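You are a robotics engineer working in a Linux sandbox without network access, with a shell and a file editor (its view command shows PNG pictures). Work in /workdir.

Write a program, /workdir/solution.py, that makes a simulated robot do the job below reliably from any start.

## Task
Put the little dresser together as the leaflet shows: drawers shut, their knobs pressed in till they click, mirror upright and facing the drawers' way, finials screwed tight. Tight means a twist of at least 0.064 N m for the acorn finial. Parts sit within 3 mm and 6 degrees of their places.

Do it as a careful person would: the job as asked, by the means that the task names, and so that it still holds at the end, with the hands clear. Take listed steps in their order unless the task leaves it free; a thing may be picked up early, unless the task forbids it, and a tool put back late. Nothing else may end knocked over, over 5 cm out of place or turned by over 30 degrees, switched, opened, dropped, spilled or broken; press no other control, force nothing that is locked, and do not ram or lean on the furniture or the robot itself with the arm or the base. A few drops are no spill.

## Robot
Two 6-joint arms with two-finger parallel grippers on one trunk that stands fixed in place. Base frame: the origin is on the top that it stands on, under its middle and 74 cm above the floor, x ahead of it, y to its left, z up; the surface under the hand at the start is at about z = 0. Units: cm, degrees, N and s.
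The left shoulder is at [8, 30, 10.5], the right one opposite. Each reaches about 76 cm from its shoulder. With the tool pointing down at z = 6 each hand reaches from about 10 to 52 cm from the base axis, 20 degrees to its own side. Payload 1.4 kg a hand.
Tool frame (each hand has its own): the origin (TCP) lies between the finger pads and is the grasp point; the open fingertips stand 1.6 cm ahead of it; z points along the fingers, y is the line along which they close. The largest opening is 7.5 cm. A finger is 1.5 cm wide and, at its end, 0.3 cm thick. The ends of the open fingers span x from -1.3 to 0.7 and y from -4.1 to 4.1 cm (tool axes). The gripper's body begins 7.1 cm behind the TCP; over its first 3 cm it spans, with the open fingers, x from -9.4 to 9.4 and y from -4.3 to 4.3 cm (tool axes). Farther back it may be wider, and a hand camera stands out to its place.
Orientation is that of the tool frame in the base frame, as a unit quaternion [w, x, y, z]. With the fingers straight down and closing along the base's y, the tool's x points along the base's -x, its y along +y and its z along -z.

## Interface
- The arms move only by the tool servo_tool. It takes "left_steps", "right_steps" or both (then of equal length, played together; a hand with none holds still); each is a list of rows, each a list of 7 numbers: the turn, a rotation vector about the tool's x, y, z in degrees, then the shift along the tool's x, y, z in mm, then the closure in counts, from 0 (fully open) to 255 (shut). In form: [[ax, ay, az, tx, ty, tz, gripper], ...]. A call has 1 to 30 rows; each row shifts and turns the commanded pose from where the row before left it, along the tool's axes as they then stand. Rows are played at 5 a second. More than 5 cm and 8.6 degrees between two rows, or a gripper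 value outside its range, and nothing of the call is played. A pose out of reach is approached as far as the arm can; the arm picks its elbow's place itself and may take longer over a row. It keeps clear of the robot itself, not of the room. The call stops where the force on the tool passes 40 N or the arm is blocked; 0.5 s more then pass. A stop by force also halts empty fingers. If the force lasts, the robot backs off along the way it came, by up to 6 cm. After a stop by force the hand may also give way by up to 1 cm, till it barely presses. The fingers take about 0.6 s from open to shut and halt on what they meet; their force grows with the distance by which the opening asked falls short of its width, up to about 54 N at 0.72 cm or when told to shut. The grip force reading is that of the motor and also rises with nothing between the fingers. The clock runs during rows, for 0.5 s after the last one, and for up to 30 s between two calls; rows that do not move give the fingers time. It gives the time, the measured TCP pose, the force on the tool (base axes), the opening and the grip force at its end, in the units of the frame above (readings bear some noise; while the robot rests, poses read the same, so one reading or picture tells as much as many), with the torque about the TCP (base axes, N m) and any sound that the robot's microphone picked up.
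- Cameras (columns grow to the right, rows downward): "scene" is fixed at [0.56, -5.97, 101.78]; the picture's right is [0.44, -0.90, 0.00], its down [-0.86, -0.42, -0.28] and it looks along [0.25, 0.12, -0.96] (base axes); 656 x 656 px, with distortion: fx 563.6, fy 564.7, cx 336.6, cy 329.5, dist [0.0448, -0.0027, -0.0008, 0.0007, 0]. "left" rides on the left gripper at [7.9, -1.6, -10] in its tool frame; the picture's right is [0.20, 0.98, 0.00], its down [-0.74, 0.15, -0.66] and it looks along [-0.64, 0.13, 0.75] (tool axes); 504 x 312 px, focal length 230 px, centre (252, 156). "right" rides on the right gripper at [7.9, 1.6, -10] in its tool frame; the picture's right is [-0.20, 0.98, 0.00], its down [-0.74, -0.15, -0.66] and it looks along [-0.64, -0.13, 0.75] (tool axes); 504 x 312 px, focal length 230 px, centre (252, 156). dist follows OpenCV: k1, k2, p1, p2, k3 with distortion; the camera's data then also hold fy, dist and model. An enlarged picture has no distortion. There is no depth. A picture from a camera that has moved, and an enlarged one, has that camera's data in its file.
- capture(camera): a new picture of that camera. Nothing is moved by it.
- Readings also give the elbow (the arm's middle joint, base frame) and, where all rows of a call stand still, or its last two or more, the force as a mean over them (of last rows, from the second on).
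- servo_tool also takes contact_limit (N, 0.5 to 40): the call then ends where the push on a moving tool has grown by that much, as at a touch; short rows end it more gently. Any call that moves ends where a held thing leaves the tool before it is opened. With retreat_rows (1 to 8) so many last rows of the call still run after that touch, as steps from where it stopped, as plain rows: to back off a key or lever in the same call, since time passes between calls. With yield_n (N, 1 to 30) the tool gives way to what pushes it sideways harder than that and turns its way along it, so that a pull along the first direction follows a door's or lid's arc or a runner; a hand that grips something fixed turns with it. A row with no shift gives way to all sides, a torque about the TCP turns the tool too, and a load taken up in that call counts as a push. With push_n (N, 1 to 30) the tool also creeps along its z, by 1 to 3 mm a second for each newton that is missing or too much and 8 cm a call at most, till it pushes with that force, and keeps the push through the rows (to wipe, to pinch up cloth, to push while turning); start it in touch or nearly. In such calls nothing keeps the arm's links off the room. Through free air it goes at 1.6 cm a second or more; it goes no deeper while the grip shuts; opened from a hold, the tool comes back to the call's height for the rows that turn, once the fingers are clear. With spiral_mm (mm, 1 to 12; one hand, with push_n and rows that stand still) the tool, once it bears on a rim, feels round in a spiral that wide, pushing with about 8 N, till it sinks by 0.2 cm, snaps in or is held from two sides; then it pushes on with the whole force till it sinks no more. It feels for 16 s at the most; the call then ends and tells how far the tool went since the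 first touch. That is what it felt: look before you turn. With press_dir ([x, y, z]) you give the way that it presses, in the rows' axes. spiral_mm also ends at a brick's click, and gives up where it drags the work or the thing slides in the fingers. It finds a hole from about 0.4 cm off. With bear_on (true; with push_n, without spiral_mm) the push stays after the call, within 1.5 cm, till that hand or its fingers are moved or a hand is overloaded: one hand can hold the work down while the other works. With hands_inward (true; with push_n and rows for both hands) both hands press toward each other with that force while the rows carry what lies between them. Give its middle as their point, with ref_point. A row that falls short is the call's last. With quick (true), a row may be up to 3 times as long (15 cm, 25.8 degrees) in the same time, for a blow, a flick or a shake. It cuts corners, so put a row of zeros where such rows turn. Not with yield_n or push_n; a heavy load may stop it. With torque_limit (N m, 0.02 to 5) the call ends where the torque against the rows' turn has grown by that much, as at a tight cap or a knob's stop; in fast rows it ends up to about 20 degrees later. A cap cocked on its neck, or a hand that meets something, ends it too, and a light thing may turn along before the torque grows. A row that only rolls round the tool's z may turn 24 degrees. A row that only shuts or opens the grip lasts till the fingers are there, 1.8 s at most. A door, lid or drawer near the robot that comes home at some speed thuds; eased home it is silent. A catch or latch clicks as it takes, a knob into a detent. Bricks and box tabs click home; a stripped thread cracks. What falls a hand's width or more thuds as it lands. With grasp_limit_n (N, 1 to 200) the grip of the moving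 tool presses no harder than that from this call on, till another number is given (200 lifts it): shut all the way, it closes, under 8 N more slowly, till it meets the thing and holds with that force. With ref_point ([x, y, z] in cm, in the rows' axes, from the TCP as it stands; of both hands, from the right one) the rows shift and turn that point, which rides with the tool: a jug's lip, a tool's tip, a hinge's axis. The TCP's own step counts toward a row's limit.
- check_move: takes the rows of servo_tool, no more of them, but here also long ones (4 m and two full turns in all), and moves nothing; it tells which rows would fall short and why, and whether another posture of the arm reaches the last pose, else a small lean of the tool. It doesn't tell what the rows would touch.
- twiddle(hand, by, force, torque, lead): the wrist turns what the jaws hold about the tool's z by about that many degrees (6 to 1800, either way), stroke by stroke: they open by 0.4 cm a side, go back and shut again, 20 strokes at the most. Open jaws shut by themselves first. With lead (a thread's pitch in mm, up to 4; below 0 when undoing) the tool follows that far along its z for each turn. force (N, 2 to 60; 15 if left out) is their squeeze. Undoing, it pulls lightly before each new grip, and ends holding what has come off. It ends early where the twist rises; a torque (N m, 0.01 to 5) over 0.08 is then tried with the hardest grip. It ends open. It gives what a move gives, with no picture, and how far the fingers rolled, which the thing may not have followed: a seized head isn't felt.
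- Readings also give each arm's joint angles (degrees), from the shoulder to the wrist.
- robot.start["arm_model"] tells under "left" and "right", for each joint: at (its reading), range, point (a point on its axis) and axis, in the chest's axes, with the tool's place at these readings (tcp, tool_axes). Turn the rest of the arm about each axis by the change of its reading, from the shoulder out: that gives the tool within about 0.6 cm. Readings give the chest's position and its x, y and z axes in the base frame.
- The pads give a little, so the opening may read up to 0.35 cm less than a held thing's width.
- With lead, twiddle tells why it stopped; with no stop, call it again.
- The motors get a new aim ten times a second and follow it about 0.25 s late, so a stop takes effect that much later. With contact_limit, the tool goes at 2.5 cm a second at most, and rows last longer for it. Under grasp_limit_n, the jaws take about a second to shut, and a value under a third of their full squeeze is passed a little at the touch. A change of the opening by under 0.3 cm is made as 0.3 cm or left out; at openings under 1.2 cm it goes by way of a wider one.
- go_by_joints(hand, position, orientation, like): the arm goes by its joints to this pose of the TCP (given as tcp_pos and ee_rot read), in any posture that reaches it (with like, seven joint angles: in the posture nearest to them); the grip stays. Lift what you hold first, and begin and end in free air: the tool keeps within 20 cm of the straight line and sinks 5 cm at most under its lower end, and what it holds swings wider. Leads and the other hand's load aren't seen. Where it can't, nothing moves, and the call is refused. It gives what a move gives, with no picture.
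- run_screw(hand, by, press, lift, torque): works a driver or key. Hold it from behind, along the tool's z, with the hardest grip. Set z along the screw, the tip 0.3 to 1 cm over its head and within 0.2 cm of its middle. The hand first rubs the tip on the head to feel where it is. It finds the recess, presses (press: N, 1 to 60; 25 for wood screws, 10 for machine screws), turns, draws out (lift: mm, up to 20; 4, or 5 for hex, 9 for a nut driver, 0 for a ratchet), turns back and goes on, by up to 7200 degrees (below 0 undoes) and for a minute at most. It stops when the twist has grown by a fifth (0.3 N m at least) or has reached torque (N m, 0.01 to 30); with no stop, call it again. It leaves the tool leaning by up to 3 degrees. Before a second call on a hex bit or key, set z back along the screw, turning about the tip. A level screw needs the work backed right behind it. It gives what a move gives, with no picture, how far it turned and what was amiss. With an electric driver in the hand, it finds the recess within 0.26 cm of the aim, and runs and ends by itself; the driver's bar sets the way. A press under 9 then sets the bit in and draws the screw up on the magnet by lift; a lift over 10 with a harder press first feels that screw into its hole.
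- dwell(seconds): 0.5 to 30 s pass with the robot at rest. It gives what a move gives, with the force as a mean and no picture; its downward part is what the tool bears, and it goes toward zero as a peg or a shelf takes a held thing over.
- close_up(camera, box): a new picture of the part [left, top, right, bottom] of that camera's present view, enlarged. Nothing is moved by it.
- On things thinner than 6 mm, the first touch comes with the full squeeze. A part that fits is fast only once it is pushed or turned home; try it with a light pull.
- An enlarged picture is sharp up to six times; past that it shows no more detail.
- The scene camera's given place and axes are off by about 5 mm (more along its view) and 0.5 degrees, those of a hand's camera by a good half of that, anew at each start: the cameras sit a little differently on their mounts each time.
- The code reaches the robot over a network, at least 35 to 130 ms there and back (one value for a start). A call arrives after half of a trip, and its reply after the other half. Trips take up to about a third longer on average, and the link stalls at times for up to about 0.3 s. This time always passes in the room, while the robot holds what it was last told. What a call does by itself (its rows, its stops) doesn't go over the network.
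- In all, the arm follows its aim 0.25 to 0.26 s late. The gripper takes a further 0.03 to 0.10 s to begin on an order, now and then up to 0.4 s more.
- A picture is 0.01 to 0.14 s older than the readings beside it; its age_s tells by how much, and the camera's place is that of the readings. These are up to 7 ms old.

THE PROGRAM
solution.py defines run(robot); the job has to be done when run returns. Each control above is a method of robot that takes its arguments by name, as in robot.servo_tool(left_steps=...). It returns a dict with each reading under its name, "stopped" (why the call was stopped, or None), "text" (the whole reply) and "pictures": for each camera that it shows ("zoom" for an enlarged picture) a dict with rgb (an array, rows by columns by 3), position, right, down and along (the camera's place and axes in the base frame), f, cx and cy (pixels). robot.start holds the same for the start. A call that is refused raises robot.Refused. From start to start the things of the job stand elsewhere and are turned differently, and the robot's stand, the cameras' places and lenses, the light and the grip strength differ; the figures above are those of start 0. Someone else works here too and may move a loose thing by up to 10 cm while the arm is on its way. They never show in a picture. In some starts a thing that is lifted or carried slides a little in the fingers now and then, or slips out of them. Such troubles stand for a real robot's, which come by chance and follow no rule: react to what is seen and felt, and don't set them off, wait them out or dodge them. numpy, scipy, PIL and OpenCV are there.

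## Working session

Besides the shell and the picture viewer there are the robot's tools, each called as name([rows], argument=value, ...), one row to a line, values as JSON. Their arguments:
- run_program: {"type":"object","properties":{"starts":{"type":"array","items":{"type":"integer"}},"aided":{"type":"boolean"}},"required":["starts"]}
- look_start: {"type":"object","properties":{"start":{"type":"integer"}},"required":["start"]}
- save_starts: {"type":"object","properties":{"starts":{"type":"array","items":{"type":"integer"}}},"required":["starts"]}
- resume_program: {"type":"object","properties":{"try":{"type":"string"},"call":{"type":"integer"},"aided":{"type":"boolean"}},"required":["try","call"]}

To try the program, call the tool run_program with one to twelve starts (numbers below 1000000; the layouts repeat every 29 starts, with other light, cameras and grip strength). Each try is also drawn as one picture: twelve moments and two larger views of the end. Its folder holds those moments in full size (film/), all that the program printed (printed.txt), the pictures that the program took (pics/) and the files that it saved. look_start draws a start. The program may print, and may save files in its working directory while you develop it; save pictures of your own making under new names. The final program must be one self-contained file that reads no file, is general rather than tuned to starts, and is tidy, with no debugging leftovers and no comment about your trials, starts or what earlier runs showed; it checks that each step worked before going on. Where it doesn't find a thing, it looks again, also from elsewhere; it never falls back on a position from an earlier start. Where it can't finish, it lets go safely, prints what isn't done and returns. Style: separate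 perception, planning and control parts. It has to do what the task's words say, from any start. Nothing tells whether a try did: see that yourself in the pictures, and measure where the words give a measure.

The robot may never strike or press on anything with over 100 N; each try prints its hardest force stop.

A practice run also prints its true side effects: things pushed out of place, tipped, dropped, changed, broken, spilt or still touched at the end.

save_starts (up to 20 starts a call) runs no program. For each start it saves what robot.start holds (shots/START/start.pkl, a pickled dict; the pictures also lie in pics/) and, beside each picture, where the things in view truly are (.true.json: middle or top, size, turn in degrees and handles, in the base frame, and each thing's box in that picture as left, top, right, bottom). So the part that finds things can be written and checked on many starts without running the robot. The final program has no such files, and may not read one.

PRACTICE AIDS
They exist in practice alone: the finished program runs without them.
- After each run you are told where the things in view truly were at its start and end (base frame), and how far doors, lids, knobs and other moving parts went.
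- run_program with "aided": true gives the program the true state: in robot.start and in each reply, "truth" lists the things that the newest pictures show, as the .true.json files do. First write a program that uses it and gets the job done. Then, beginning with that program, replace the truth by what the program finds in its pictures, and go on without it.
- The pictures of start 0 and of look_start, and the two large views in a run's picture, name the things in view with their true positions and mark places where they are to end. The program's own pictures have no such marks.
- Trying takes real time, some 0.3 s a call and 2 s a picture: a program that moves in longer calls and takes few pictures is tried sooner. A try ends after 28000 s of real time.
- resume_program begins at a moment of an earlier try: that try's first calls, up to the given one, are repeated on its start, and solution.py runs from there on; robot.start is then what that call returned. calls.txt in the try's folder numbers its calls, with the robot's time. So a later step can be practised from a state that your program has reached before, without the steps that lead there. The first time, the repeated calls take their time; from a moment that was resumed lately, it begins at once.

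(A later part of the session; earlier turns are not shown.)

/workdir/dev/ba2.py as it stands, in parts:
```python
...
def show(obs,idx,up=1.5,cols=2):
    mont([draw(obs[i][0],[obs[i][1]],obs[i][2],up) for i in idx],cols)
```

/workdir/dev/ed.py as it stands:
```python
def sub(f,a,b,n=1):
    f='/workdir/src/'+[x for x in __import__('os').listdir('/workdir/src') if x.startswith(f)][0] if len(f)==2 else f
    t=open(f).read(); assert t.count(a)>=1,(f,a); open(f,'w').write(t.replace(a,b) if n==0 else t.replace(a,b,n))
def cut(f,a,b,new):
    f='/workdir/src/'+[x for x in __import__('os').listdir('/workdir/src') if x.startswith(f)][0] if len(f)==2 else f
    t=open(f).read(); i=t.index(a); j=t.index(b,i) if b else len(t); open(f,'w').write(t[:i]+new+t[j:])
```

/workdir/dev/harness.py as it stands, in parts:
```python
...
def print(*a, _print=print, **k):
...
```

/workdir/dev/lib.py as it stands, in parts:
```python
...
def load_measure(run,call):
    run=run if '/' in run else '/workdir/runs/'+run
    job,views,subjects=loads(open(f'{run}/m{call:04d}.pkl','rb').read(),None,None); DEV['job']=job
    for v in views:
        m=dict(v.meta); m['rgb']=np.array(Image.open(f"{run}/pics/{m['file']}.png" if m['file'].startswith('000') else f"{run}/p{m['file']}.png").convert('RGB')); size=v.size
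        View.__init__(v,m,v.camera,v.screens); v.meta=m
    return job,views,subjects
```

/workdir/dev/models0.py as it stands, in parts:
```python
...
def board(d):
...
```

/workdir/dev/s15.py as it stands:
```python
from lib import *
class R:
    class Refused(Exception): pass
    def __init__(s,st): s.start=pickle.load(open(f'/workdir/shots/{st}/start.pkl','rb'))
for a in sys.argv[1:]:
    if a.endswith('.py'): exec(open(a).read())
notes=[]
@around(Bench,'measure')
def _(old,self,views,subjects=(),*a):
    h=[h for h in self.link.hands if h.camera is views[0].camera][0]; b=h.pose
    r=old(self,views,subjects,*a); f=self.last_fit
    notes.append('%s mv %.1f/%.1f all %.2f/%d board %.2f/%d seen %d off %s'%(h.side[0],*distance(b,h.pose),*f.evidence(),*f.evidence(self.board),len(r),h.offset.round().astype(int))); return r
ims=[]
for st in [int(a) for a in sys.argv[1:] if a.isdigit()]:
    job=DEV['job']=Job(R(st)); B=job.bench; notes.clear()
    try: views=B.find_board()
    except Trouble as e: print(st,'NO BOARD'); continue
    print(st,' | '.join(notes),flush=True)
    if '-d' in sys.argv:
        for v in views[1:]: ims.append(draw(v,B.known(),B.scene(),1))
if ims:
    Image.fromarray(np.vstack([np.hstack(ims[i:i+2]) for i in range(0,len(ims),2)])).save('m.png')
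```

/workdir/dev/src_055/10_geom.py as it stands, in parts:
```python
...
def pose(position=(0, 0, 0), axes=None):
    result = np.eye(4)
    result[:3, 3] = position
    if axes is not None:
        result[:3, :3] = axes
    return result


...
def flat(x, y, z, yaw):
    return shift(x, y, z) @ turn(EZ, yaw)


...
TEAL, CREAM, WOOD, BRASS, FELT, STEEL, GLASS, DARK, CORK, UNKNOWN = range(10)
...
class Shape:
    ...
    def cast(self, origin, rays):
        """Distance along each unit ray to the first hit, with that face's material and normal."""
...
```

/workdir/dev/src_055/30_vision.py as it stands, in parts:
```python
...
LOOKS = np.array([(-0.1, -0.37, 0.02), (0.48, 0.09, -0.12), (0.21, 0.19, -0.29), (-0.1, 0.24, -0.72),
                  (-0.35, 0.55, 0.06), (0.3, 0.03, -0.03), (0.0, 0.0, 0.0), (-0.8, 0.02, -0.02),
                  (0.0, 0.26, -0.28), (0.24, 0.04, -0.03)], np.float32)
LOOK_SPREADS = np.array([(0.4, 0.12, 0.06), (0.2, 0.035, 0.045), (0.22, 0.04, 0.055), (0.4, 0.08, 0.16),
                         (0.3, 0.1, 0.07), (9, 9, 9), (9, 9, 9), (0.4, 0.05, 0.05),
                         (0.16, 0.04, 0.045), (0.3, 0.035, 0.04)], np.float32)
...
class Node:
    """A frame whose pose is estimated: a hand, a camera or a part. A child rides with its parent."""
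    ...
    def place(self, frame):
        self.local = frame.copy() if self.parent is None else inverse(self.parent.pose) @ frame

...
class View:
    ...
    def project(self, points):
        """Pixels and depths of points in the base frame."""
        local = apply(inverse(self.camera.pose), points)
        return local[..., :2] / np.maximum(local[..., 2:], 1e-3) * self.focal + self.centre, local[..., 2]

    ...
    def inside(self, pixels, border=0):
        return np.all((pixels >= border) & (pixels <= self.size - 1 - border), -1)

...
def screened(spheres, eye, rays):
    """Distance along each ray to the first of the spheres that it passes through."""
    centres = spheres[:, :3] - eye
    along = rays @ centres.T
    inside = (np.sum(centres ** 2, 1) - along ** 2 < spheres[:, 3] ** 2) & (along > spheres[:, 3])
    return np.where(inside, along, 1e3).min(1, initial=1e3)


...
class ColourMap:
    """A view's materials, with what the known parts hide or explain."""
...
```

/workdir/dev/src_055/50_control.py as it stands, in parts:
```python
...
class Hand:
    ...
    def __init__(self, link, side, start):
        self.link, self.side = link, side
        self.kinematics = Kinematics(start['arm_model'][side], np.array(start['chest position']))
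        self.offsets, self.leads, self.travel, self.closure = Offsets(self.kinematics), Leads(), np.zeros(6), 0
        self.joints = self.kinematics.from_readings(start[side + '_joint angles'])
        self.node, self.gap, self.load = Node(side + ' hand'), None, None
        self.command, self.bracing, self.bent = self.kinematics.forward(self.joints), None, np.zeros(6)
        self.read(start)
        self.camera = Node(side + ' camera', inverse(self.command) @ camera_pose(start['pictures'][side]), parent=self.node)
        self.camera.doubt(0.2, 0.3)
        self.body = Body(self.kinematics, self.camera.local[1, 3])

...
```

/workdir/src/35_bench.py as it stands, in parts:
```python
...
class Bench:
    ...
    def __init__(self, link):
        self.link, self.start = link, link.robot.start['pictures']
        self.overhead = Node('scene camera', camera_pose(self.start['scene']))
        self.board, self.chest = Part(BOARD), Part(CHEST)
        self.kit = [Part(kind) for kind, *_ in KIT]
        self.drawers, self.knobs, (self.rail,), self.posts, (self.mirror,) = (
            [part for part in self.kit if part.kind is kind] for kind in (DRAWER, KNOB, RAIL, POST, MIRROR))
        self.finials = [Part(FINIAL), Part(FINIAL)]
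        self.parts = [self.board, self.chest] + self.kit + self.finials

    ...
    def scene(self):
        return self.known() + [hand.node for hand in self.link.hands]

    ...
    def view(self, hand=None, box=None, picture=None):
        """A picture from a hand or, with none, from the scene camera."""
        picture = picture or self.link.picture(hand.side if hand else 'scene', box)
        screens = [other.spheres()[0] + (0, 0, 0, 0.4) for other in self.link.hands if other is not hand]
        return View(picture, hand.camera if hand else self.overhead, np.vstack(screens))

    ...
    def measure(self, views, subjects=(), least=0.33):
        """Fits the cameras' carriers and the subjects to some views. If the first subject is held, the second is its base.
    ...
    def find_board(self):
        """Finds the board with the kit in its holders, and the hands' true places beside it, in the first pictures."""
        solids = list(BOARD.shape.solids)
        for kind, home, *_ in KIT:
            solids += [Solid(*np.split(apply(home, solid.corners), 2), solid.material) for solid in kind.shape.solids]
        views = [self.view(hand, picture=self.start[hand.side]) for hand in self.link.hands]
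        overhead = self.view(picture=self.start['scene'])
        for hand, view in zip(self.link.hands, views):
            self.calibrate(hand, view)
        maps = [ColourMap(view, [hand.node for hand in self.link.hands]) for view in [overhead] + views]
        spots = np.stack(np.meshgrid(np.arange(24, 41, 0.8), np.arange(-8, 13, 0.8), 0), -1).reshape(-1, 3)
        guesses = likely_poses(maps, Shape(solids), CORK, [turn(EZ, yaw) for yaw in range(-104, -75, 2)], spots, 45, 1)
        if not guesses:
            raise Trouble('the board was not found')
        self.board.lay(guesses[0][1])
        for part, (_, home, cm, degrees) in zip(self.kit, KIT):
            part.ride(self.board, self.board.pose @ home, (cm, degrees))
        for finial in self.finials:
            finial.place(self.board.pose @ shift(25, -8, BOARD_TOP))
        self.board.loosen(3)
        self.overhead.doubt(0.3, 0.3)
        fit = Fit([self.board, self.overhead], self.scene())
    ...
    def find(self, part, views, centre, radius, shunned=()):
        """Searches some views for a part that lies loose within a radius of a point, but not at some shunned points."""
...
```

View /workdir/runs/055_start228/pics/000_scene.png

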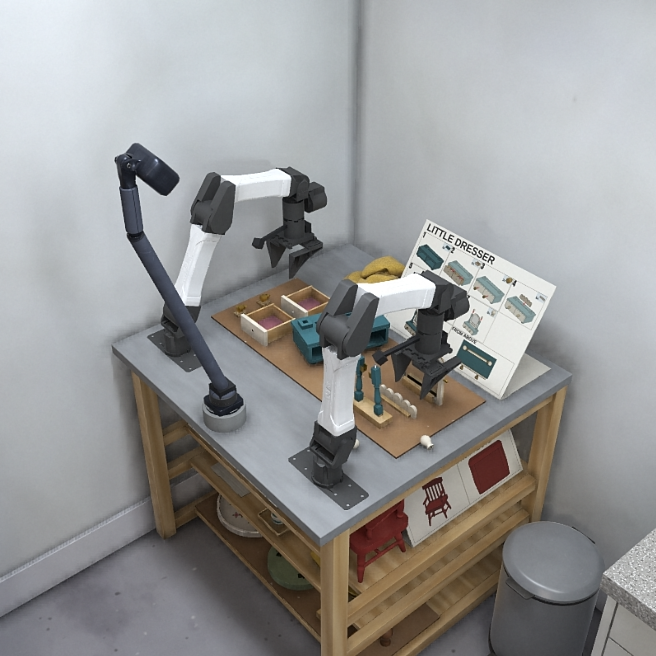

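```bash
cd /workdir/dev; cat mont.py; cat > w3.py <<'E'
from lib import *
run='055_start228'; ims=[]
for f in sorted(glob.glob(f'/workdir/runs/{run}/m*.pkl')):
    c=int(f[-8:-4])
    if not (1<=c<=60 or 784<=c<=840): continue
    job,views,_=load_measure(run,c)
    for v in views:
        px,d=v.project(np.array([16.1,-26.5,1.2]))
        if d>0 and v.inside(px,0):
            print(c,v.meta['file'],px.round(),d.round()); im=v.rgb.copy(); cv2.circle(im,tuple(px.astype(int)),30,(255,0,0),1); ims.append(cv2.resize(im,(504,312)))
ims=ims[:9]+[0*ims[0]]*(9-len(ims[:9])); cv2.imwrite('m.png',np.vstack([np.hstack(ims[i:i+3]) for i in (0,3,6)])[...,::-1])
E
python3 w3.py; sed -n '/^class ColourMap/,$p' ../src/30_vision.py
```

```text
import sys
from PIL import Image, ImageDraw
def mont(files,cols,out='/workdir/dev/m.png',scale=1.0,label=True):
    ims=[Image.open(f).convert('RGB') if isinstance(f,str) else Image.fromarray(f) for f in files]
    ims=[i.resize((int(i.width*scale),int(i.height*scale)),Image.LANCZOS) if scale!=1 else i for i in ims]
    w=max(i.width for i in ims); h=max(i.height for i in ims)
    W=Image.new('RGB',(w*cols,h*((len(ims)+cols-1)//cols)))
    for k,i in enumerate(ims):
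        if label and isinstance(files[k],str): ImageDraw.Draw(i).text((2,2),files[k].split('/')[-1][:-4],fill=(255,255,0))
        W.paste(i,((k%cols)*w,(k//cols)*h))
    W.save(out)
if __name__=='__main__':
    mont(sys.argv[3:],int(sys.argv[1]),scale=float(sys.argv[2]))
6 005_zoom [499. 654.] 199.0
6 006_zoom [236. 448.] 199.0
14 013_zoom [498. 654.] 199.0
14 014_zoom [236. 448.] 199.0
16 016_zoom [423. 350.] 199.0
19 019_right [375.  88.] 19.0
26 026_right [ 10. 168.] 19.0
32 032_right [477. 233.] 31.0
37 037_right [278. 154.] 23.0
41 041_right [496. 184.] 23.0
45 045_left [356. 222.] 31.0
789 788_zoom [499. 654.] 199.0
789 789_zoom [236. 448.] 199.0
791 791_zoom [423. 350.] 199.0
793 793_right [105. 123.] 17.0
810 810_right [214. 217.] 30.0
822 822_left [147.  79.] 33.0
830 830_left [89. 57.] 40.0
class ColourMap:
    """A view's materials, with what the known parts hide or explain."""

    STEP = 3

    def __init__(self, view, scene):
        self.view, self.chances = view, view.likeness()
        grid = np.stack(np.meshgrid(*(np.arange(1, size + 1, self.STEP) for size in view.size)), -1)
        eye, rays = view.camera.pose[:3, 3], view.rays(grid).reshape(-1, 3)
        depth, _, material, _ = cast(scene, eye, rays)
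        depth = np.where(material == GLASS, 0, np.minimum(depth, screened(view.screens, eye, rays)))
        self.depth, self.material = depth.reshape(grid.shape[:2]), material.reshape(grid.shape[:2])

    def vote(self, points, materials):
        """The chance of the given material at each point, and whether the picture can tell."""
        pixels, depths = self.view.project(points)
        usable = self.view.inside(pixels) & (depths > 3)
        u, v = np.moveaxis(np.where(usable[..., None], np.rint(pixels), 0).astype(int), -1, 0)
        far = np.linalg.norm(points - self.view.camera.pose[:3, 3], axis=-1)
        cell = v // self.STEP, u // self.STEP
        return self.chances[v, u, materials], usable & (self.depth[cell] > far - 1.5) & (self.material[cell] != materials)

    def samples(self, shape, frame, count):
        """Points that a shape at this pose shows, with their materials, and points just beside it."""
        eye, middle = self.view.camera.pose[:3, 3], apply(frame, shape.middle)
        ahead = unit(middle - eye)
        across = unit(np.cross(ahead, (0.3, 0.1, 0.9)))
        across = np.array([across, np.cross(ahead, across)])
        corners = apply(frame, shape.corners) - eye
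        flat_corners = corners @ across.T / np.maximum(corners @ ahead, 3)[:, None]
        low, high = flat_corners.min(0), flat_corners.max(0)
        step = np.sqrt(np.prod(high - low)) / count
        grid = np.stack(np.meshgrid(*(np.arange(a - 2 * step, b + 2.5 * step, step) for a, b in zip(low, high))), -1)
        rays = unit(ahead + grid.reshape(-1, 2) @ across)
        depth, _, material, _ = cast([Node('', frame, shape)], eye, rays)
        hit = depth < 1e3
        beside = (cv2.dilate(hit.reshape(grid.shape[:2]).astype(np.uint8), np.ones((3, 3))).ravel() > 0) & ~hit
        nearest = cv2.erode(depth.reshape(grid.shape[:2]), np.ones((3, 3))).ravel()
        hit &= ~np.isin(material, (GLASS, STEEL, DARK))
        return eye + rays[hit] * depth[hit, None], material[hit], eye + rays[beside] * nearest[beside, None]

    def match(self, shape, colour, frame, shifts, count):
        """How well the colours agree with the shape at a pose, for each of some shifts."""
        inner, materials, outer = self.samples(shape, frame, count)
        chance, usable = self.vote(inner + shifts[:, None], materials)
        score = np.sum(usable * (chance - 0.3), 1) / max(len(inner), 1)
        chance, usable = self.vote(outer + shifts[:, None], colour)
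        return score - 0.6 * np.sum(usable * (chance - 0.2), 1) / max(len(outer), 1)


def likely_poses(maps, shape, colour, attitudes, spots, count=12, most=4):
    """The poses, each an attitude shifted to one of the spots, that the colours speak for most."""
    found, size = [], shape.radius
    if not len(spots):
        return []
    tiles = np.unique(np.floor(spots[:, :2] / max(8.0, size)), axis=0, return_inverse=True)[1].ravel()
    for tile in range(tiles.max() + 1):
        near = spots[tiles == tile]
        middle = near.mean(0)
        seeing = [m for m in maps if m.view.inside(m.view.project(middle)[0], -200) and m.view.project(middle)[1] > 3]
        for attitude in attitudes if seeing else []:
            scores = sum(m.match(shape, colour, pose(middle) @ attitude, near - middle, count) for m in seeing)
            found.append((float(scores.max()), pose(near[scores.argmax()]) @ attitude))
    result = []
    for score, frame in sorted(found, key=lambda entry: -entry[0]):
        apart = [(norm(apply(frame, shape.middle) - apply(other, shape.middle)), distance(frame, other)[1]) for _, other in result]
        if len(result) < most and score > 0.1 and all(cm > 0.5 * size or degrees > 35 for cm, degrees in apart):
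            result.append((score, frame))
    return result
```

View /workdir/dev/m.png

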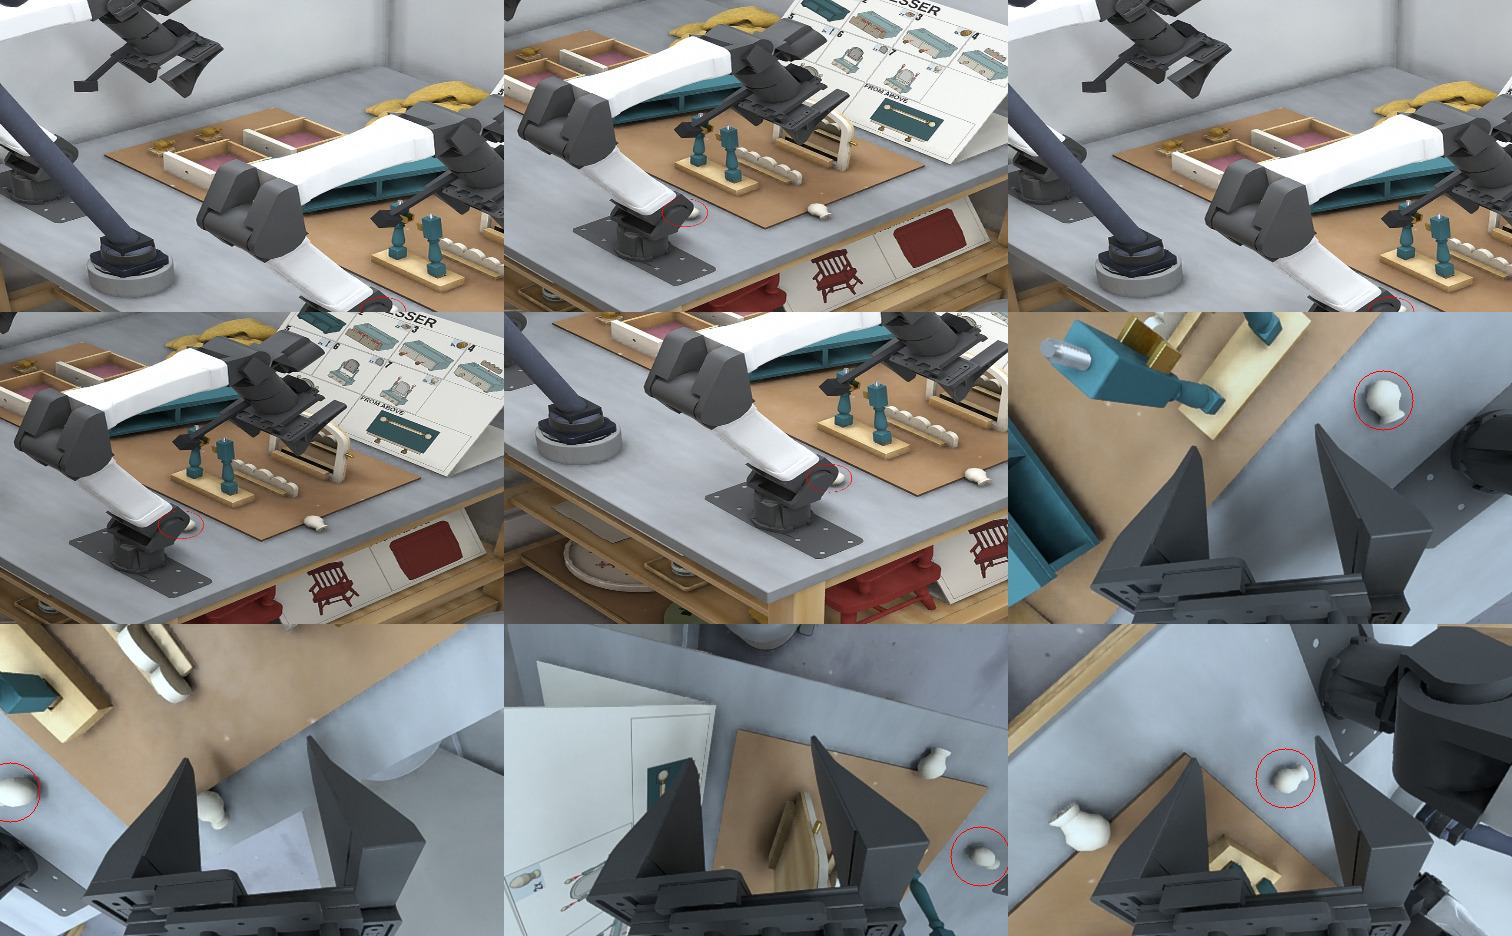

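```bash
cd /workdir/dev; sed -n '1,/^class ColourMap/p' ../src/30_vision.py; grep -n -B1 -A12 "CREAM" ../src/20_shapes.py | head -30
```

```text
# ======================================================================================================
# Perception: finding shapes in pictures and fitting their edges
# ======================================================================================================

# Looks of each material: log brightness beside the board's cork, log red over green, log blue over green.
LOOKS = np.array([(-0.1, -0.37, 0.02), (0.48, 0.09, -0.12), (0.21, 0.19, -0.29), (-0.1, 0.24, -0.72),
                  (-0.35, 0.55, 0.06), (0.3, 0.03, -0.03), (0.0, 0.0, 0.0), (-0.8, 0.02, -0.02),
                  (0.0, 0.26, -0.28), (0.24, 0.04, -0.03)], np.float32)
LOOK_SPREADS = np.array([(0.4, 0.12, 0.06), (0.2, 0.035, 0.045), (0.22, 0.04, 0.055), (0.4, 0.08, 0.16),
                         (0.3, 0.1, 0.07), (9, 9, 9), (9, 9, 9), (0.4, 0.05, 0.05),
                         (0.16, 0.04, 0.045), (0.3, 0.035, 0.04)], np.float32)


def twist_matrix(frame):
    """Turns a small step along and about a frame's axes into the step of the frame that it is given in."""
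    result = np.zeros((6, 6))
    result[:3, :3] = result[3:, 3:] = frame[:3, :3]
    result[:3, 3:] = np.cross(frame[:3, 3], frame[:3, :3].T).T
    return result


class Node:
    """A frame whose pose is estimated: a hand, a camera or a part. A child rides with its parent."""

    def __init__(self, name, local=np.eye(4), shape=None, parent=None):
        self.name, self.shape, self.parent = name, shape, parent
        self.local, self.cov = local.copy(), np.zeros((6, 6))

    @property
    def pose(self):
        return self.local if self.parent is None else self.parent.pose @ self.local

    def chain(self):
        return [self] + (self.parent.chain() if self.parent else [])

    def place(self, frame):
        self.local = frame.copy() if self.parent is None else inverse(self.parent.pose) @ frame

    def doubt(self, cm, degrees, about=None):
        """Sets how unsure the pose is, along and about the axes of a frame (by default its own)."""
        spread = np.r_[np.broadcast_to(cm, 3), np.radians(np.broadcast_to(degrees, 3))]
        root = (np.eye(6) if about is None else twist_matrix(inverse(self.pose) @ about)) * spread
        self.cov = root @ root.T


def camera_pose(picture):
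    axes = np.c_[picture['right'], picture['down'], picture['along']]
    return pose(picture['position'], Rotation.from_matrix(axes).as_matrix())


class View:
    """A picture with its lens. The camera's node has x to the right, y down and z along the view.

    Screens are spheres that may hide things: the robot's arms."""

    def __init__(self, picture, camera, screens=np.zeros((0, 4))):
        self.camera, self.screens, self.rgb = camera, screens, np.ascontiguousarray(picture['rgb'])
        self.focal = np.array([picture['f'], picture.get('fy', picture['f'])], float)
        self.centre = np.array([picture['cx'], picture['cy']], float) - 0.5
        if picture.get('dist') is not None:
            lens = np.array([[self.focal[0], 0, self.centre[0]], [0, self.focal[1], self.centre[1]], [0, 0, 1]])
            self.rgb = cv2.undistort(self.rgb, lens, np.asarray(picture['dist'], float))
        self.size = np.array(self.rgb.shape[1::-1])
        smooth = cv2.GaussianBlur(self.rgb.astype(np.float32), (0, 0), 0.7)
        logs = np.log(smooth + 12)
        self.looks = np.dstack([np.log(smooth @ np.float32([0.3, 0.59, 0.11]) + 20),
                                logs[..., 0] - logs[..., 1], logs[..., 2] - logs[..., 1]]).astype(np.float32)

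    def frozen(self):
        """The same view, but its camera stays where it is now."""
        view = copy.copy(self)
        view.camera = Node(self.camera.name, self.camera.pose)
        return view

    def project(self, points):
        """Pixels and depths of points in the base frame."""
        local = apply(inverse(self.camera.pose), points)
        return local[..., :2] / np.maximum(local[..., 2:], 1e-3) * self.focal + self.centre, local[..., 2]

    def rays(self, pixels):
        plane = (np.asarray(pixels, float) - self.centre) / self.focal
        return unit(np.concatenate([plane, np.ones_like(plane[..., :1])], -1) @ self.camera.pose[:3, :3].T)

    def inside(self, pixels, border=0):
        return np.all((pixels >= border) & (pixels <= self.size - 1 - border), -1)

    def sample(self, pixels):
        pixels = np.asarray(pixels, np.float32)
        return cv2.remap(self.looks, pixels[..., 0], pixels[..., 1], cv2.INTER_LINEAR, borderMode=cv2.BORDER_REPLICATE)

    def likeness(self):
        """For each pixel, the chance of each material. The cork, where it shows, sets the exposure and the cast."""
        pixels = self.looks[::4, ::4].reshape(-1, 3)
        cork = pixels[np.abs(pixels[:, 1:] - LOOKS[CORK, 1:]).max(1) < 0.09]
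        cast_of_light = np.median(cork, 0) - LOOKS[CORK] if len(cork) > 0.03 * len(pixels) else (4.85, 0, 0)
        offs = (self.looks[:, :, None] - np.float32(cast_of_light) - LOOKS) / LOOK_SPREADS
        chances = (1 + np.sum(offs ** 2, 3) / 5) ** -4 / np.sqrt(LOOK_SPREADS.prod(1))
        return chances / (chances.sum(2, keepdims=True) + 0.01)


def cast(nodes, eye, rays):
    """What rays meet first among the nodes: distance, index of the node, material and normal."""
    depth, owner = np.full(len(rays), 1e3), np.full(len(rays), -1)
    material, normal = np.full(len(rays), UNKNOWN), np.zeros((len(rays), 3))
    for index, node in enumerate(nodes):
        frame = node.pose
        far, stuff, face = node.shape.cast(apply(inverse(frame), eye), rays @ frame[:3, :3])
        first = far < depth
        depth[first], owner[first], material[first] = far[first], index, stuff[first]
        normal[first] = face[first] @ frame[:3, :3].T
    return depth, owner, material, normal


def screened(spheres, eye, rays):
    """Distance along each ray to the first of the spheres that it passes through."""
    centres = spheres[:, :3] - eye
    along = rays @ centres.T
    inside = (np.sum(centres ** 2, 1) - along ** 2 < spheres[:, 3] ** 2) & (along > spheres[:, 3])
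    return np.where(inside, along, 1e3).min(1, initial=1e3)


class Outline:
    """Points on the edges of one part that a view should show, with the change of looks across each."""

    def __init__(self, view, node, scene, spacing=4.0, most=300):
        self.view, self.node = view, node
        frame, eye = node.pose, view.camera.pose[:3, 3]
        edges = node.shape.edges
        front = np.einsum('nkc,nc->nk', edges[:, 2:], apply(inverse(frame), eye) - edges[:, 0]) > 0
        rim = front[:, 0] != front[:, 1]
        crease = node.shape.creased & (np.sum(edges[:, 2] * edges[:, 3], 1) < 0.87) & front.all(1)
        ends = apply(frame, edges[:, :2])
        pixels, depths = view.project(ends)
        far = np.maximum(np.linalg.norm(ends.mean(1) - eye, axis=1), 8)
        lengths = np.where(depths.min(1) > 2, np.linalg.norm(pixels[:, 1] - pixels[:, 0], axis=1), 1e9)
        lengths = np.minimum(lengths, 1.5 * np.linalg.norm(ends[:, 1] - ends[:, 0], axis=1) * view.focal[0] / far)
        lengths *= (rim | crease) & (depths.max(1) > 2)
        total = np.r_[0, np.cumsum(lengths)]
        marks = np.arange(spacing / 2, total[-1], spacing)
        self.edge = np.searchsorted(total, marks) - 1
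        self.share = (marks - total[self.edge]) / lengths[self.edge]
        self.points = edges[self.edge, 0] + self.share[:, None] * (edges[self.edge, 1] - edges[self.edge, 0])
        self.tangents = unit(edges[self.edge, 1] - edges[self.edge, 0])
        self.change = self.known = np.zeros(len(marks))
        pixels, depths = view.project(apply(frame, self.points))
        self._keep(np.flatnonzero(view.inside(pixels, 3) & (depths > 2)), 3 * most)
        if len(self.points):
            self._keep(self._telling(scene, eye), most)
        self.anchor, self.normals = self.in_picture()

    def _keep(self, chosen, most):
        chosen = chosen[np.linspace(0, len(chosen) - 1, min(len(chosen), most)).astype(int)]
        for name in ('edge', 'share', 'points', 'tangents', 'change', 'known'):
            setattr(self, name, getattr(self, name)[chosen])

    def _telling(self, scene, eye):
        """Casts rays to both sides of each point and gives the points that are seen and whose sides differ."""
        world = apply(self.node.pose, self.points)
        pixels, normals = self.in_picture()
        offsets = np.array([-0.25, 0.25, -1.6, 1.6])
        rays = self.view.rays(pixels[None] + offsets[:, None, None] * normals[None]).reshape(-1, 3)
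        depth, owner, material, normal = cast(scene, eye, rays)
        depth, owner, material = (a.reshape(4, -1) for a in (depth, owner, material))
        normal = normal.reshape(4, -1, 3)
        far = np.linalg.norm(world - eye, axis=1)
        slack = 0.03 + 2.5 * far / self.view.focal[0]
        own = owner == scene.index(self.node)
        seen = (own[:2] & (np.abs(depth[:2] - far) < 3 * slack)).any(0) & (depth[:2] > far - 3 * slack).all(0)
        seen &= screened(self.view.screens, eye, rays[:len(far)]) > far
        jump = np.abs(depth[0] - depth[1]) > 2 * slack
        differs = jump | (material[0] != material[1]) | (np.sum(normal[0] * normal[1], 1) < 0.8)
        clear = (own[2:] | (depth[2:] > far - 4 * slack)).all(0)
        looks = LOOKS[material[2:]]
        looks[..., 0] += 0.45 * (np.clip(normal[2:, :, 2], -0.5, 1) - 1)
        self.change = looks[1] - looks[0]
        self.known = ~np.isin(material[2:], (UNKNOWN, GLASS, STEEL)).any(0)
        return np.flatnonzero(seen & differs & clear)

    def in_picture(self):
        """Pixels of the points and the unit normals of their edges."""
        frame = self.node.pose
        pixels = self.view.project(apply(frame, self.points))[0]
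        along = unit(self.view.project(apply(frame, self.points + 0.01 * self.tangents))[0] - pixels)
        return pixels, np.c_[-along[:, 1], along[:, 0]]

    def strengths(self, reach):
        """For steps from -reach to reach across each point, how well the picture agrees with the edge expected."""
        line = self.anchor[:, None] + np.arange(-reach - 1, reach + 2)[None, :, None] * self.normals[:, None]
        along = np.c_[self.normals[:, 1], -self.normals[:, 0]][:, None]
        profile = sum(self.view.sample(line + k * along) for k in (-1.5, 0, 1.5)) / 3
        slope, known = (profile[:, 2:] - profile[:, :-2]) / 2, self.known[:, None]
        tint, expected = self.change[:, None, 1:], self.change[:, None, 0]
        size = np.linalg.norm(tint, axis=2)
        hue = np.sum(slope[..., 1:] * tint, 2) / np.maximum(size, 1e-6)
        light = np.where(known & (np.abs(expected) > 0.3) & (slope[..., 0] * expected < 0), 0.35, 1) * np.abs(slope[..., 0])
        tinted = np.clip(hue / (0.04 * size + 1e-6), 0.15, 1) * np.hypot(light, np.maximum(hue, 0))
        plain = np.hypot(light, 0.6 * np.linalg.norm(slope[..., 1:], axis=2))
        return np.where(known & (size > 0.2), tinted, plain) * self.view.inside(line[:, 1:-1], 1)

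    def peaks(self, reach):
        """Where the strengths peak (pixels off each point) and how far each peak is to be trusted."""
        strength = self.strengths(reach + 1)
        left, mid, right = strength[:, :-2], strength[:, 1:-1], strength[:, 2:]
        peaks = np.where((mid > left) & (mid >= right), mid, 0)
        places = np.arange(-reach, reach + 1) + 0.5 * (left - right) / np.minimum(left - 2 * mid + right, -1e-9) * (peaks > 0)
        nearby = cv2.dilate(peaks, np.ones((1, 9)))
        return places, peaks ** 2 / (peaks ** 2 + 0.025 ** 2) * (0.4 + 0.6 * peaks / np.maximum(nearby, 1e-6))

    def search(self, reach):
        self.found, self.trust = self.peaks(reach)
        self.grain = 0.8 + 0.012 * self.view.focal[0] / np.median(self.view.project(apply(self.node.pose, self.points))[1])

    def misfit(self, width):
        """Distance (pixels) from each point to its likeliest edge, and the weight that it deserves."""
        moved = np.sum((self.view.project(apply(self.node.pose, self.points))[0] - self.anchor) * self.normals, 1)
        gaps = self.found - moved[:, None]
        weights = self.trust / (1 + (gaps / (width * self.grain)) ** 2) ** 2
        best = weights.argmax(1)[:, None]
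        return np.take_along_axis(gaps, best, 1)[:, 0], np.take_along_axis(weights, best, 1)[:, 0]

    def jacobian(self, free):
        """Motion of each point across its edge for small steps of the free nodes."""
        camera = self.view.camera.pose
        world = apply(self.node.pose, self.points)
        local = apply(inverse(camera), world)
        across = self.normals * self.view.focal / local[:, 2:]
        pull = np.c_[across, -np.sum(across * local[:, :2], 1) / local[:, 2]] @ camera[:3, :3].T
        result = np.zeros((len(world), 6 * len(free)))
        for index, node in enumerate(free):
            sign = (node in self.node.chain()) - (node in self.view.camera.chain())
            if sign:
                frame = node.pose
                result[:, 6 * index:6 * index + 6] = sign * np.c_[pull @ frame[:3, :3],
                                                                  np.cross(world - frame[:3, 3], pull) @ frame[:3, :3]]
        return result


class Fit:
    """Moves free nodes so that the edges of parts lie on the pictures' edges.

    Each node's covariance holds it near the pose that it had when the fit was set up."""

    def __init__(self, free, scene):
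        self.free, self.scene = list(free), scene
        self.priors = [node.local.copy() for node in free]
        self.cov = block_diag(*[node.cov + 1e-9 * np.eye(6) for node in free])
        self.held = np.linalg.inv(self.cov)
        self.outlines = []

    def frames(self):
        return [node.local for node in self.free]

    def undo(self, frames=None):
        """Sets the free nodes back, to some frames of theirs or to where they began."""
        for node, frame in zip(self.free, frames or self.priors):
            node.local = frame.copy()

    def cov_of(self, node):
        start = 6 * self.free.index(node)
        return self.cov[start:start + 6, start:start + 6]

    def _outlines(self, pairs, most):
        outlines = (Outline(view, node, self.scene, most=most if node in self.free else most // 2) for view, node in pairs)
        return [outline for outline in outlines if len(outline.points) > 5]

    def _step(self, step):
        for index, node in enumerate(self.free):
            node.local = displaced(node.local, step[6 * index:6 * index + 6])

    def hunt(self, pairs, nodes=None):
        """Tries many poses of some free nodes, as far off as their doubt allows, and goes to the best."""
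        nodes = nodes or self.free
        random, reach = np.random.default_rng(0), 50
        root = np.linalg.cholesky(np.linalg.inv(self.held))
        root = root[:, np.repeat([node in nodes for node in self.free], 6)]
        for scale in (1.0, 0.35):
            outlines = self._outlines(pairs, 160)
            if not outlines:
                return
            motion = np.vstack([outline.jacobian(self.free) for outline in outlines]) @ root
            _, sizes, axes = np.linalg.svd(motion / np.sqrt(len(motion)), full_matrices=False)
            if sizes[0] * scale < 1.2:
                return
            sizes, axes = sizes[sizes > 0.4], axes[sizes > 0.4]
            motion = (motion @ axes.T).astype(np.float32)
            trust = np.vstack([outline.peaks(reach)[1] for outline in outlines]).astype(np.float32)
            tries = np.vstack([np.zeros(len(sizes)), random.normal(0, 1.2 * scale, (2000, len(sizes)))])
            for blur in np.geomspace(np.clip(sizes[0] * scale / 5, 1, 4), 0.8, 7):
                table = cv2.GaussianBlur(trust, (25, 1), blur) * blur * 2.5
                table = np.pad(np.minimum(table, 1), ((0, 0), (1, 1)))
                places = np.clip(np.rint(tries.astype(np.float32) @ motion.T).astype(int) + reach + 1, 0, 2 * reach + 2)
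                scores = table[np.arange(len(table)), places].mean(1) - 0.003 * np.sum(tries ** 2, 1)
                best = tries[np.argsort(-scores)[:25]]
                noise = random.normal(size=(600, len(sizes))) * np.minimum(0.6 * scale, 1.2 * blur / sizes)
                tries = np.vstack([best, np.tile(best, (24, 1)) + noise])
            self._step(root @ axes.T @ best[0])
            if np.abs(motion @ best[0]).mean() < 3:
                return

    def refine(self, pairs, widths=(3.0, 1.8)):
        """Least squares on the nearest edges."""
        for widest in widths:
            self.outlines = self._outlines(pairs, 320)
            for outline in self.outlines:
                outline.search(10)
            for width in np.geomspace(widest, 1.0, 5):
                information = self.held.copy()
                pull = -self.held @ np.concatenate([difference(p, node.local) for p, node in zip(self.priors, self.free)])
                for outline in self.outlines:
                    gaps, weights = outline.misfit(width)
                    jacobian = outline.jacobian(self.free)
                    weighted = jacobian.T * weights / (2.0 * outline.grain) ** 2
                    information += weighted @ jacobian
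                    pull += weighted @ gaps
                self._step(np.linalg.solve(information, pull))
        self.cov = np.linalg.inv(information)

    def evidence(self, node=None, views=None):
        """The share of a part's outline that was found in the pictures, or in some of them, and the number of points on it."""
        weights = [outline.misfit(2.0)[1] for outline in self.outlines
                   if node in (None, outline.node) and (views is None or outline.view in views)]
        weights = np.concatenate(weights + [np.zeros(0)])
        return float(weights.sum() / max(len(weights), 1)), len(weights)

    def merit(self):
        """How many more points of the outlines were found than chance would give."""
        return sum(max(np.sum(outline.misfit(2.0)[1] - 0.35), 0) for outline in self.outlines)


class ColourMap:
17-def drawer_shape():
18:    pieces = box(span(5.19), (-0.99, 0), span(2.31), CREAM)
19-    for side in (-1, 1):
20-        wall = np.array([(4.33, 0), (4.83, 0), (4.83, 9.29), (4.655, 9.63), (4.33, 9.63)]) * (side, 1)
21-        pieces += prism(wall, 2, -1.97, 1.92, WOOD)
22-    pieces += box(span(4.33), (0, 0.5), (-1.97, 1.92), WOOD) + box(span(4.33), (9.12, 9.63), (-1.97, 1.57), WOOD)
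23-    pieces += box(span(4.33), (0.5, 9.12), (-1.97, -1.48), FELT)
24-    return Shape(pieces + lathe([(0.325, 0), (0.325, 4e-3)], DARK, shift(0, -0.99, 0.1) @ turn(EX, 90), 12))
25-
26-
27-def knob_shape():
28-    return Shape(lathe([(0.45, -2.28), (1.0, -2.01), (1.0, -1.01), (0.48, -0.71), (0.46, -0.39), (0.66, -0.2), (0.66, 0),
29-                        (0.27, 0), (0.27, 0.73), (0.18, 0.88)], BRASS))
30-
--
35-        arc = np.c_[(start + end) / 2 + (end - start) / 2 * np.cos(angles), 1.83 + (top - 1.83) * np.sin(angles)]
36:        pieces += prism(np.vstack([[(end, 0)], arc, [(start, 0)]]), 1, -0.4, 0.4, CREAM)
37-    return Shape(pieces)
38-
39-
40-def post_shape():
41-    pieces = box(span(0.6), span(0.6), (0, 2.03), WOOD)
42-    for heights in ((2.03, 4.12), (10.25, 14.45)):
43-        pieces += box(span(0.784), span(0.784), heights, TEAL)
44-    pieces += lathe([(0.78, 4.12), (0.48, 4.63), (0.77, 5.42), (0.81, 5.73), (0.7, 7.09), (0.51, 9.3), (0.71, 9.64),
45-                     (0.53, 9.99), (0.58, 10.25)], TEAL, sides=12, smooth=True)
46-    pieces += lathe([(0.3, 14.45), (0.3, 15.37), (0.2, 15.5)], STEEL, sides=12)
47-    pieces += box((0.79, 1.8), span(0.66), (11.36, 11.7), BRASS)
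48-    for side in (-1, 1):
--
```

```bash
cd /workdir/dev; grep -n "TEAL, " ../src/10_geom.py ../src/20_shapes.py | head -3; cat > w4.py <<'E'
from lib import *
for run in sorted(glob.glob('/workdir/runs/05[05]_*')):
    fs=sorted(glob.glob(run+'/m*.pkl'))[1:]; acc={}
    for f in fs[:60:2]:
        try: job,views,_=load_measure(run,int(f[-8:-4]))
        except Exception as e: continue
        for v in views:
            if 'zoom' in v.meta['file'] and 'scene' not in v.camera.name: continue
            m=ColourMap(v,job.bench.scene()); L=v.looks[1::3,1::3][:m.material.shape[0],:m.material.shape[1]]; M=m.material[:L.shape[0],:L.shape[1]]
            px=v.looks[::4,::4].reshape(-1,3); cork=px[np.abs(px[:,1:]-LOOKS[CORK,1:]).max(1)<0.09]
            old=np.median(cork,0)-LOOKS[CORK] if len(cork)>0.03*len(px) else np.array((4.85,0,0))
            if (M==CORK).mean()>0.1: acc.setdefault(v.camera.name[0],[]).append(np.r_[np.median(L[M==CORK],0)-LOOKS[CORK],old])
    print(run[-12:],' | '.join('%s %s sd %s err %s'%(k,np.median(a,0)[:3],np.std(a,0)[:3].round(2),np.median(np.array(a)[:,4:]-np.array(a)[:,1:3],0)) for k,a in sorted(acc.items())).replace('  ',' ').replace('0.','.'),flush=True)
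E
python3 w4.py
```

```text
../src/10_geom.py:92:TEAL, CREAM, WOOD, BRASS, FELT, STEEL, GLASS, DARK, CORK, UNKNOWN = range(10)
../src/20_shapes.py:45:                     (0.53, 9.99), (0.58, 10.25)], TEAL, sides=12, smooth=True)
/050_start17 l [ 4.94 -.02 .06] sd [.07 .01 .01] err [ . -.] | r [ 4.78 -.06 .1 ] sd [.11 .  .01] err [ .01 -.03] | s [ 4.8 -.16 .18] sd [.02 .1 .1 ] err [ .12 -.14]
s/050_start2 l [ 5.13 -.03 . ] sd [.13 .01 .02] err [ . -.] | r [ 4.97 -.05 .02] sd [.1 .01 .01] err [ . -.] | s [ 4.94 -.04 .01] sd [.03 .  .01] err [ .  -.01]
/050_start20 l [ 4.9  .02 -.03] sd [.09 .01 .01] err [-. -.] | r [ 4.94 .03 -.04] sd [.1 .01 .01] err [-. -.] | s [ 4.82 .02 -.03] sd [.02 .01 .01] err [-. -.]
/050_start21 l [ 4.86 -.01 .04] sd [.13 .01 .02] err [ . -.] | r [4.79 .04 .02] sd [.11 .01 .01] err [-. -.] | s [4.71 .04 .02] sd [.07 .  . ] err [ . -.]
/050_start22 l [ 4.69 -.03 .07] sd [.04 .  .01] err [ .  -.01] | r [ 4.88 -.03 .08] sd [.05 .  . ] err [ .01 -.01] | s [ 4.7 -.03 .07] sd [.03 .04 .05] err [ .01 -.02]
/050_start23 l [ 4.98 -.04 -.01] sd [.15 .01 .02] err [ . -.] | r [ 4.97 -.03 -. ] sd [.13 .01 .01] err [ . -.] | s [ 4.9 -.03 -.01] sd [.03 .  .01] err [ .01 -.01]
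/050_start24 l [ 5.06 -.06 .06] sd [.08 .  .01] err [ .02 -.03] | r [ 4.86 -.05 .01] sd [.13 .02 .01] err [ .01 -.03] | s [ 4.74 -.23 .24] sd [.04 .02 .03] err [ .19 -.24]
/050_start25 l [ 5.12 .07 -.06] sd [.14 .01 .01] err [-.01 .01] | r [ 5.01 .  -.02] sd [.06 .01 .01] err [-. -.] | s [ 4.94 -.05 .01] sd [.07 .01 .01] err [ .  -.01]
/050_start26 l [4.77 .02 .01] sd [.11 .01 .02] err [-. -.] | r [ 5.02 -.01 .02] sd [.1 .01 .01] err [ . -.] | s [ 4.85 -.04 .06] sd [.07 .06 .07] err [ .01 -.01]
/050_start27 l [ 5.01 .01 -.03] sd [.12 .01 .01] err [-. -.] | r [ 4.84 .02 -.05] sd [.12 .01 .01] err [-. .] | s [ 5.  .01 -.04] sd [.02 .  . ] err [ .  -.01]
/050_start28 l [ 5.11 .03 -.03] sd [.08 .01 .02] err [-. .] | r [ 4.93 .05 -.05] sd [.11 .01 .01] err [-. .] | s [ 4.95 -.02 -. ] sd [.04 .  .01] err [ . -.]
s/050_start9 l [ 4.95 -.03 .01] sd [.11 .01 .01] err [ . -.] | r [ 4.81 -.02 . ] sd [.06 .01 .01] err [-. -.] | s [ 4.98 -.03 .01] sd [.07 .  .01] err [ .01 -.01]
055_start203 l [ 4.89 -.07 .05] sd [.15 .01 .02] err [ .01 -.01] | r [ 5.11 -.01 .02] sd [.12 .01 .02] err [-. -.] | s [ 5.03 -.01 .04] sd [.07 .01 .02] err [ .  -.01]
055_start204 l [ 4.77 -.05 .04] sd [.15 .01 .02] err [ . -.] | r [ 4.77 -.05 .04] sd [.12 .  .01] err [ .  -.01] | s [ 4.94 -.03 .02] sd [.03 .  .01] err [ . -.]
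055_start205 l [ 5.04 .01 -.01] sd [.15 .01 .02] err [-. -.] | r [ 5.04 -.02 .01] sd [.12 .01 .01] err [ . -.] | s [ 5.12 -.04 .02] sd [.04 .  .01] err [ .  -.01]
055_start207 l [ 4.93 -.02 -.02] sd [.15 .01 .01] err [-. -.] | r [ 4.9 -.02 .02] sd [.11 .01 .02] err [ .  -.01] | s [ 4.76 -.06 .02] sd [.03 .  . ] err [ . -.]
055_start208 l [ 4.64 -.  -.02] sd [.13 .01 .01] err [ . -.] | r [ 4.86 .01 -.06] sd [.06 .01 .01] err [ . -.] | s [ 4.82 -.02 -.03] sd [.05 .  . ] err [ .  -.01]
055_start209 l [ 4.98 -.07 .03] sd [.09 .01 .01] err [ . -.] | r [ 4.88 .01 -.01] sd [.1 .01 .01] err [-. -.] | s [ 4.87 -.15 .07] sd [.03 .01 .01] err [ .15 -.07]
055_start217 l [ 4.89 -.01 .01] sd [.17 .01 .01] err [-. -.] | r [4.84 .02 .02] sd [.1 .01 .01] err [-. -.] | s [ 4.93 .01 -. ] sd [.03 .06 .06] err [ .01 -.02]
055_start223 l [ 4.98 .04 -.03] sd [.13 .01 .02] err [-. .] | r [4.96 .01 .02] sd [.1 .01 .01] err [-. -.] | s [ 4.89 -.03 . ] sd [.03 .  . ] err [ . -.]
055_start226 l [ 5.13 -.01 .02] sd [.17 .01 .02] err [ . -.] | r [ 4.98 -.02 .04] sd [.08 .01 .01] err [ . -.] | s [ 4.84 -.04 .05] sd [.05 .  .01] err [ .01 -.01]
055_start228 l [ 4.97 -.08 .05] sd [.18 .01 .01] err [ .01 -.01] | r [ 5.  -.14 .09] sd [.1 .01 .01] err [ .14 -.09] | s [ 5.02 -.07 .04] sd [.01 .  . ] err [ .01 -.02]
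055_start229 l [ 4.9 -.03 .03] sd [.11 .01 .02] err [ . -.] | r [ 4.91 -.02 .04] sd [.04 .01 .01] err [-.  -.01] | s [ 4.79 -.02 .05] sd [.05 .  .01] err [ .01 -.01]
055_start230 l [ 4.85 -.1  .08] sd [.14 .01 .01] err [ .02 -.01] | r [ 4.91 .09 -.08] sd [.03 .  .01] err [-.03 .03] | s [ 4.94 -.01 .01] sd [.03 .  . ] err [-.  -.01]
```

```bash
cd /workdir/dev; cat > e69.py <<'E'
from ed import *
sub('30','''def camera_pose(picture):''','''class Camera(Node):
    """A camera's frame, with x to the right, y down and z along the view, and the exposures and casts that its pictures have shown."""

    def __init__(self, name, local, parent=None):
        super().__init__(name, local, parent=parent)
        self.lights = []


def camera_pose(picture):''')
sub('30','''    """A picture with its lens. The camera's node has x to the right, y down and z along the view.

    Screens are spheres that may hide things: the robot's arms."""''','''    """A picture with its lens and its camera. Screens are spheres that may hide things: the robot's arms."""''')
sub('30','''        view.camera = Node(self.camera.name, self.camera.pose)
''','''        view.camera = copy.copy(self.camera)
        view.camera.parent, view.camera.local = None, self.camera.pose
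''')
cut('30','    def likeness(self):','        chances = (1 +','''    def light(self, scene):
        """Its exposure and its camera's cast, as the cork of a scene tells them: the warmest of the looks where that should show."""
        grid = np.stack(np.meshgrid(*(np.arange(3, size, 6) for size in self.size)), -1).reshape(-1, 2)
        eye, rays, lights = self.camera.pose[:3, 3], self.rays(grid), self.camera.lights
        depth, _, material, _ = cast(scene, eye, rays)
        offs = self.looks[grid[:, 1], grid[:, 0]] - LOOKS[CORK]
        offs = offs[(material == CORK) & (depth < screened(self.screens, eye, rays)) & (np.abs(offs[:, 1:]).max(1) < 0.22)]
        if len(offs) < 60:
            return np.median(lights, 0) if lights else (4.9, 0, 0)
        light = offs[np.argsort(offs[:, 2] - offs[:, 1])[len(offs) // 4]]
        for _ in range(3):
            apart = np.abs(offs - light)[:, 1:].max(1)
            light = np.median(offs[apart < apart.min() + 0.07], 0)
        lights.append(light)
        return np.r_[light[0], np.median(lights, 0)[1:]]

    def likeness(self, scene):
        """For each pixel, the chance of each material."""
        offs = (self.looks[:, :, None] - np.float32(self.light(scene)) - LOOKS) / LOOK_SPREADS
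''')
sub('30','''    """A view's materials, with what the known parts hide or explain."""''','''    """A view's materials, with what the known parts hide or explain. Likely ones only serve to judge the light."""''')
sub('30','''    def __init__(self, view, scene):
        self.view, self.chances = view, view.likeness()''','''    def __init__(self, view, scene, likely=()):
        self.view, self.chances = view, view.likeness([*scene, *likely])''')
sub('35',"Node('scene camera',","Camera('scene camera',")
sub('50',"Node(side + ' camera',","Camera(side + ' camera',")
sub('35',"""        maps = [ColourMap(view, [hand.node for hand in self.link.hands]) for view in [overhead] + views]
        spots = np.stack(np.meshgrid(np.arange(24, 41, 0.8), np.arange(-8, 13, 0.8), 0), -1).reshape(-1, 3)
""","""        spots = np.stack(np.meshgrid(np.arange(24, 41, 0.8), np.arange(-8, 13, 0.8), 0), -1).reshape(-1, 3)
        self.board.place(flat(*spots.mean(0), -90))
        maps = [ColourMap(view, [hand.node for hand in self.link.hands], [self.board]) for view in [overhead] + views]
""")
sub('/workdir/dev/lib.py',"    for v in views:\n        m=dict","    for c in [h.camera for h in job.link.hands]+[job.bench.overhead]+[v.camera for v in views]: c.__dict__.setdefault('lights',[])\n    for v in views:\n        m=dict")
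E
python3 e69.py; cat s15.py; cat > w5.py <<'E'
from lib import *
for c in (19,32,37,793,810):
    job,views,_=load_measure('055_start228',c); B=job.bench; B.measure(views); f=[f for f in B.finials if not f.known][0]
    print(c,B.find(f,views,np.array([20,-20,0]),18),f.middle,views[0].camera.lights)
E
python3 w5.py
```

```text
19 True [ 16.11 -26.6    1.21] [array([ 5.09, -0.15,  0.1 ], dtype=float32)]
32 True [ 16.19 -26.54   1.21] [array([ 4.9 , -0.14,  0.1 ], dtype=float32)]
37 False [ 28.  -23.4   2.3] [array([ 5.01, -0.13,  0.07], dtype=float32)]
793 True [ 16.19 -26.63   1.2 ] [array([ 5.17, -0.15,  0.11], dtype=float32)]
810 False [ 28.  -23.4   2.3] [array([ 4.77, -0.12,  0.08], dtype=float32)]cat: s15.py: No such file or directory
```

save_starts(starts=[209,228,230,300,301,302,303,304,305,306,307,308,309,310,311,312,313,314,315,316])

```text
shots/209: start.pkl, pics/000_scene.true.json, pics/000_right.true.json, pics/000_left.true.json
shots/228: start.pkl, pics/000_scene.true.json, pics/000_right.true.json, pics/000_left.true.json
shots/230: start.pkl, pics/000_scene.true.json, pics/000_right.true.json, pics/000_left.true.json
shots/300: start.pkl, pics/000_scene.true.json, pics/000_right.true.json, pics/000_left.true.json
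shots/301: start.pkl, pics/000_scene.true.json, pics/000_right.true.json, pics/000_left.true.json
shots/302: start.pkl, pics/000_scene.true.json, pics/000_right.true.json, pics/000_left.true.json
shots/303: start.pkl, pics/000_scene.true.json, pics/000_right.true.json, pics/000_left.true.json
shots/304: start.pkl, pics/000_scene.true.json, pics/000_right.true.json, pics/000_left.true.json
shots/305: start.pkl, pics/000_scene.true.json, pics/000_right.true.json, pics/000_left.true.json
shots/306: start.pkl, pics/000_scene.true.json, pics/000_right.true.json, pics/000_left.true.json
shots/307: start.pkl, pics/000_scene.true.json, pics/000_right.true.json, pics/000_left.true.json
shots/308: start.pkl, pics/000_scene.true.json, pics/000_right.true.json, pics/000_left.true.json
shots/309: start.pkl, pics/000_scene.true.json, pics/000_right.true.json, pics/000_left.true.json
shots/310: start.pkl, pics/000_scene.true.json, pics/000_right.true.json, pics/000_left.true.json
shots/311: start.pkl, pics/000_scene.true.json, pics/000_right.true.json, pics/000_left.true.json
shots/312: start.pkl, pics/000_scene.true.json, pics/000_right.true.json, pics/000_left.true.json
shots/313: start.pkl, pics/000_scene.true.json, pics/000_right.true.json, pics/000_left.true.json
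shots/314: start.pkl, pics/000_scene.true.json, pics/000_right.true.json, pics/000_left.true.json
shots/315: start.pkl, pics/000_scene.true.json, pics/000_right.true.json, pics/000_left.true.json
shots/316: start.pkl, pics/000_scene.true.json, pics/000_right.true.json, pics/000_left.true.json
```

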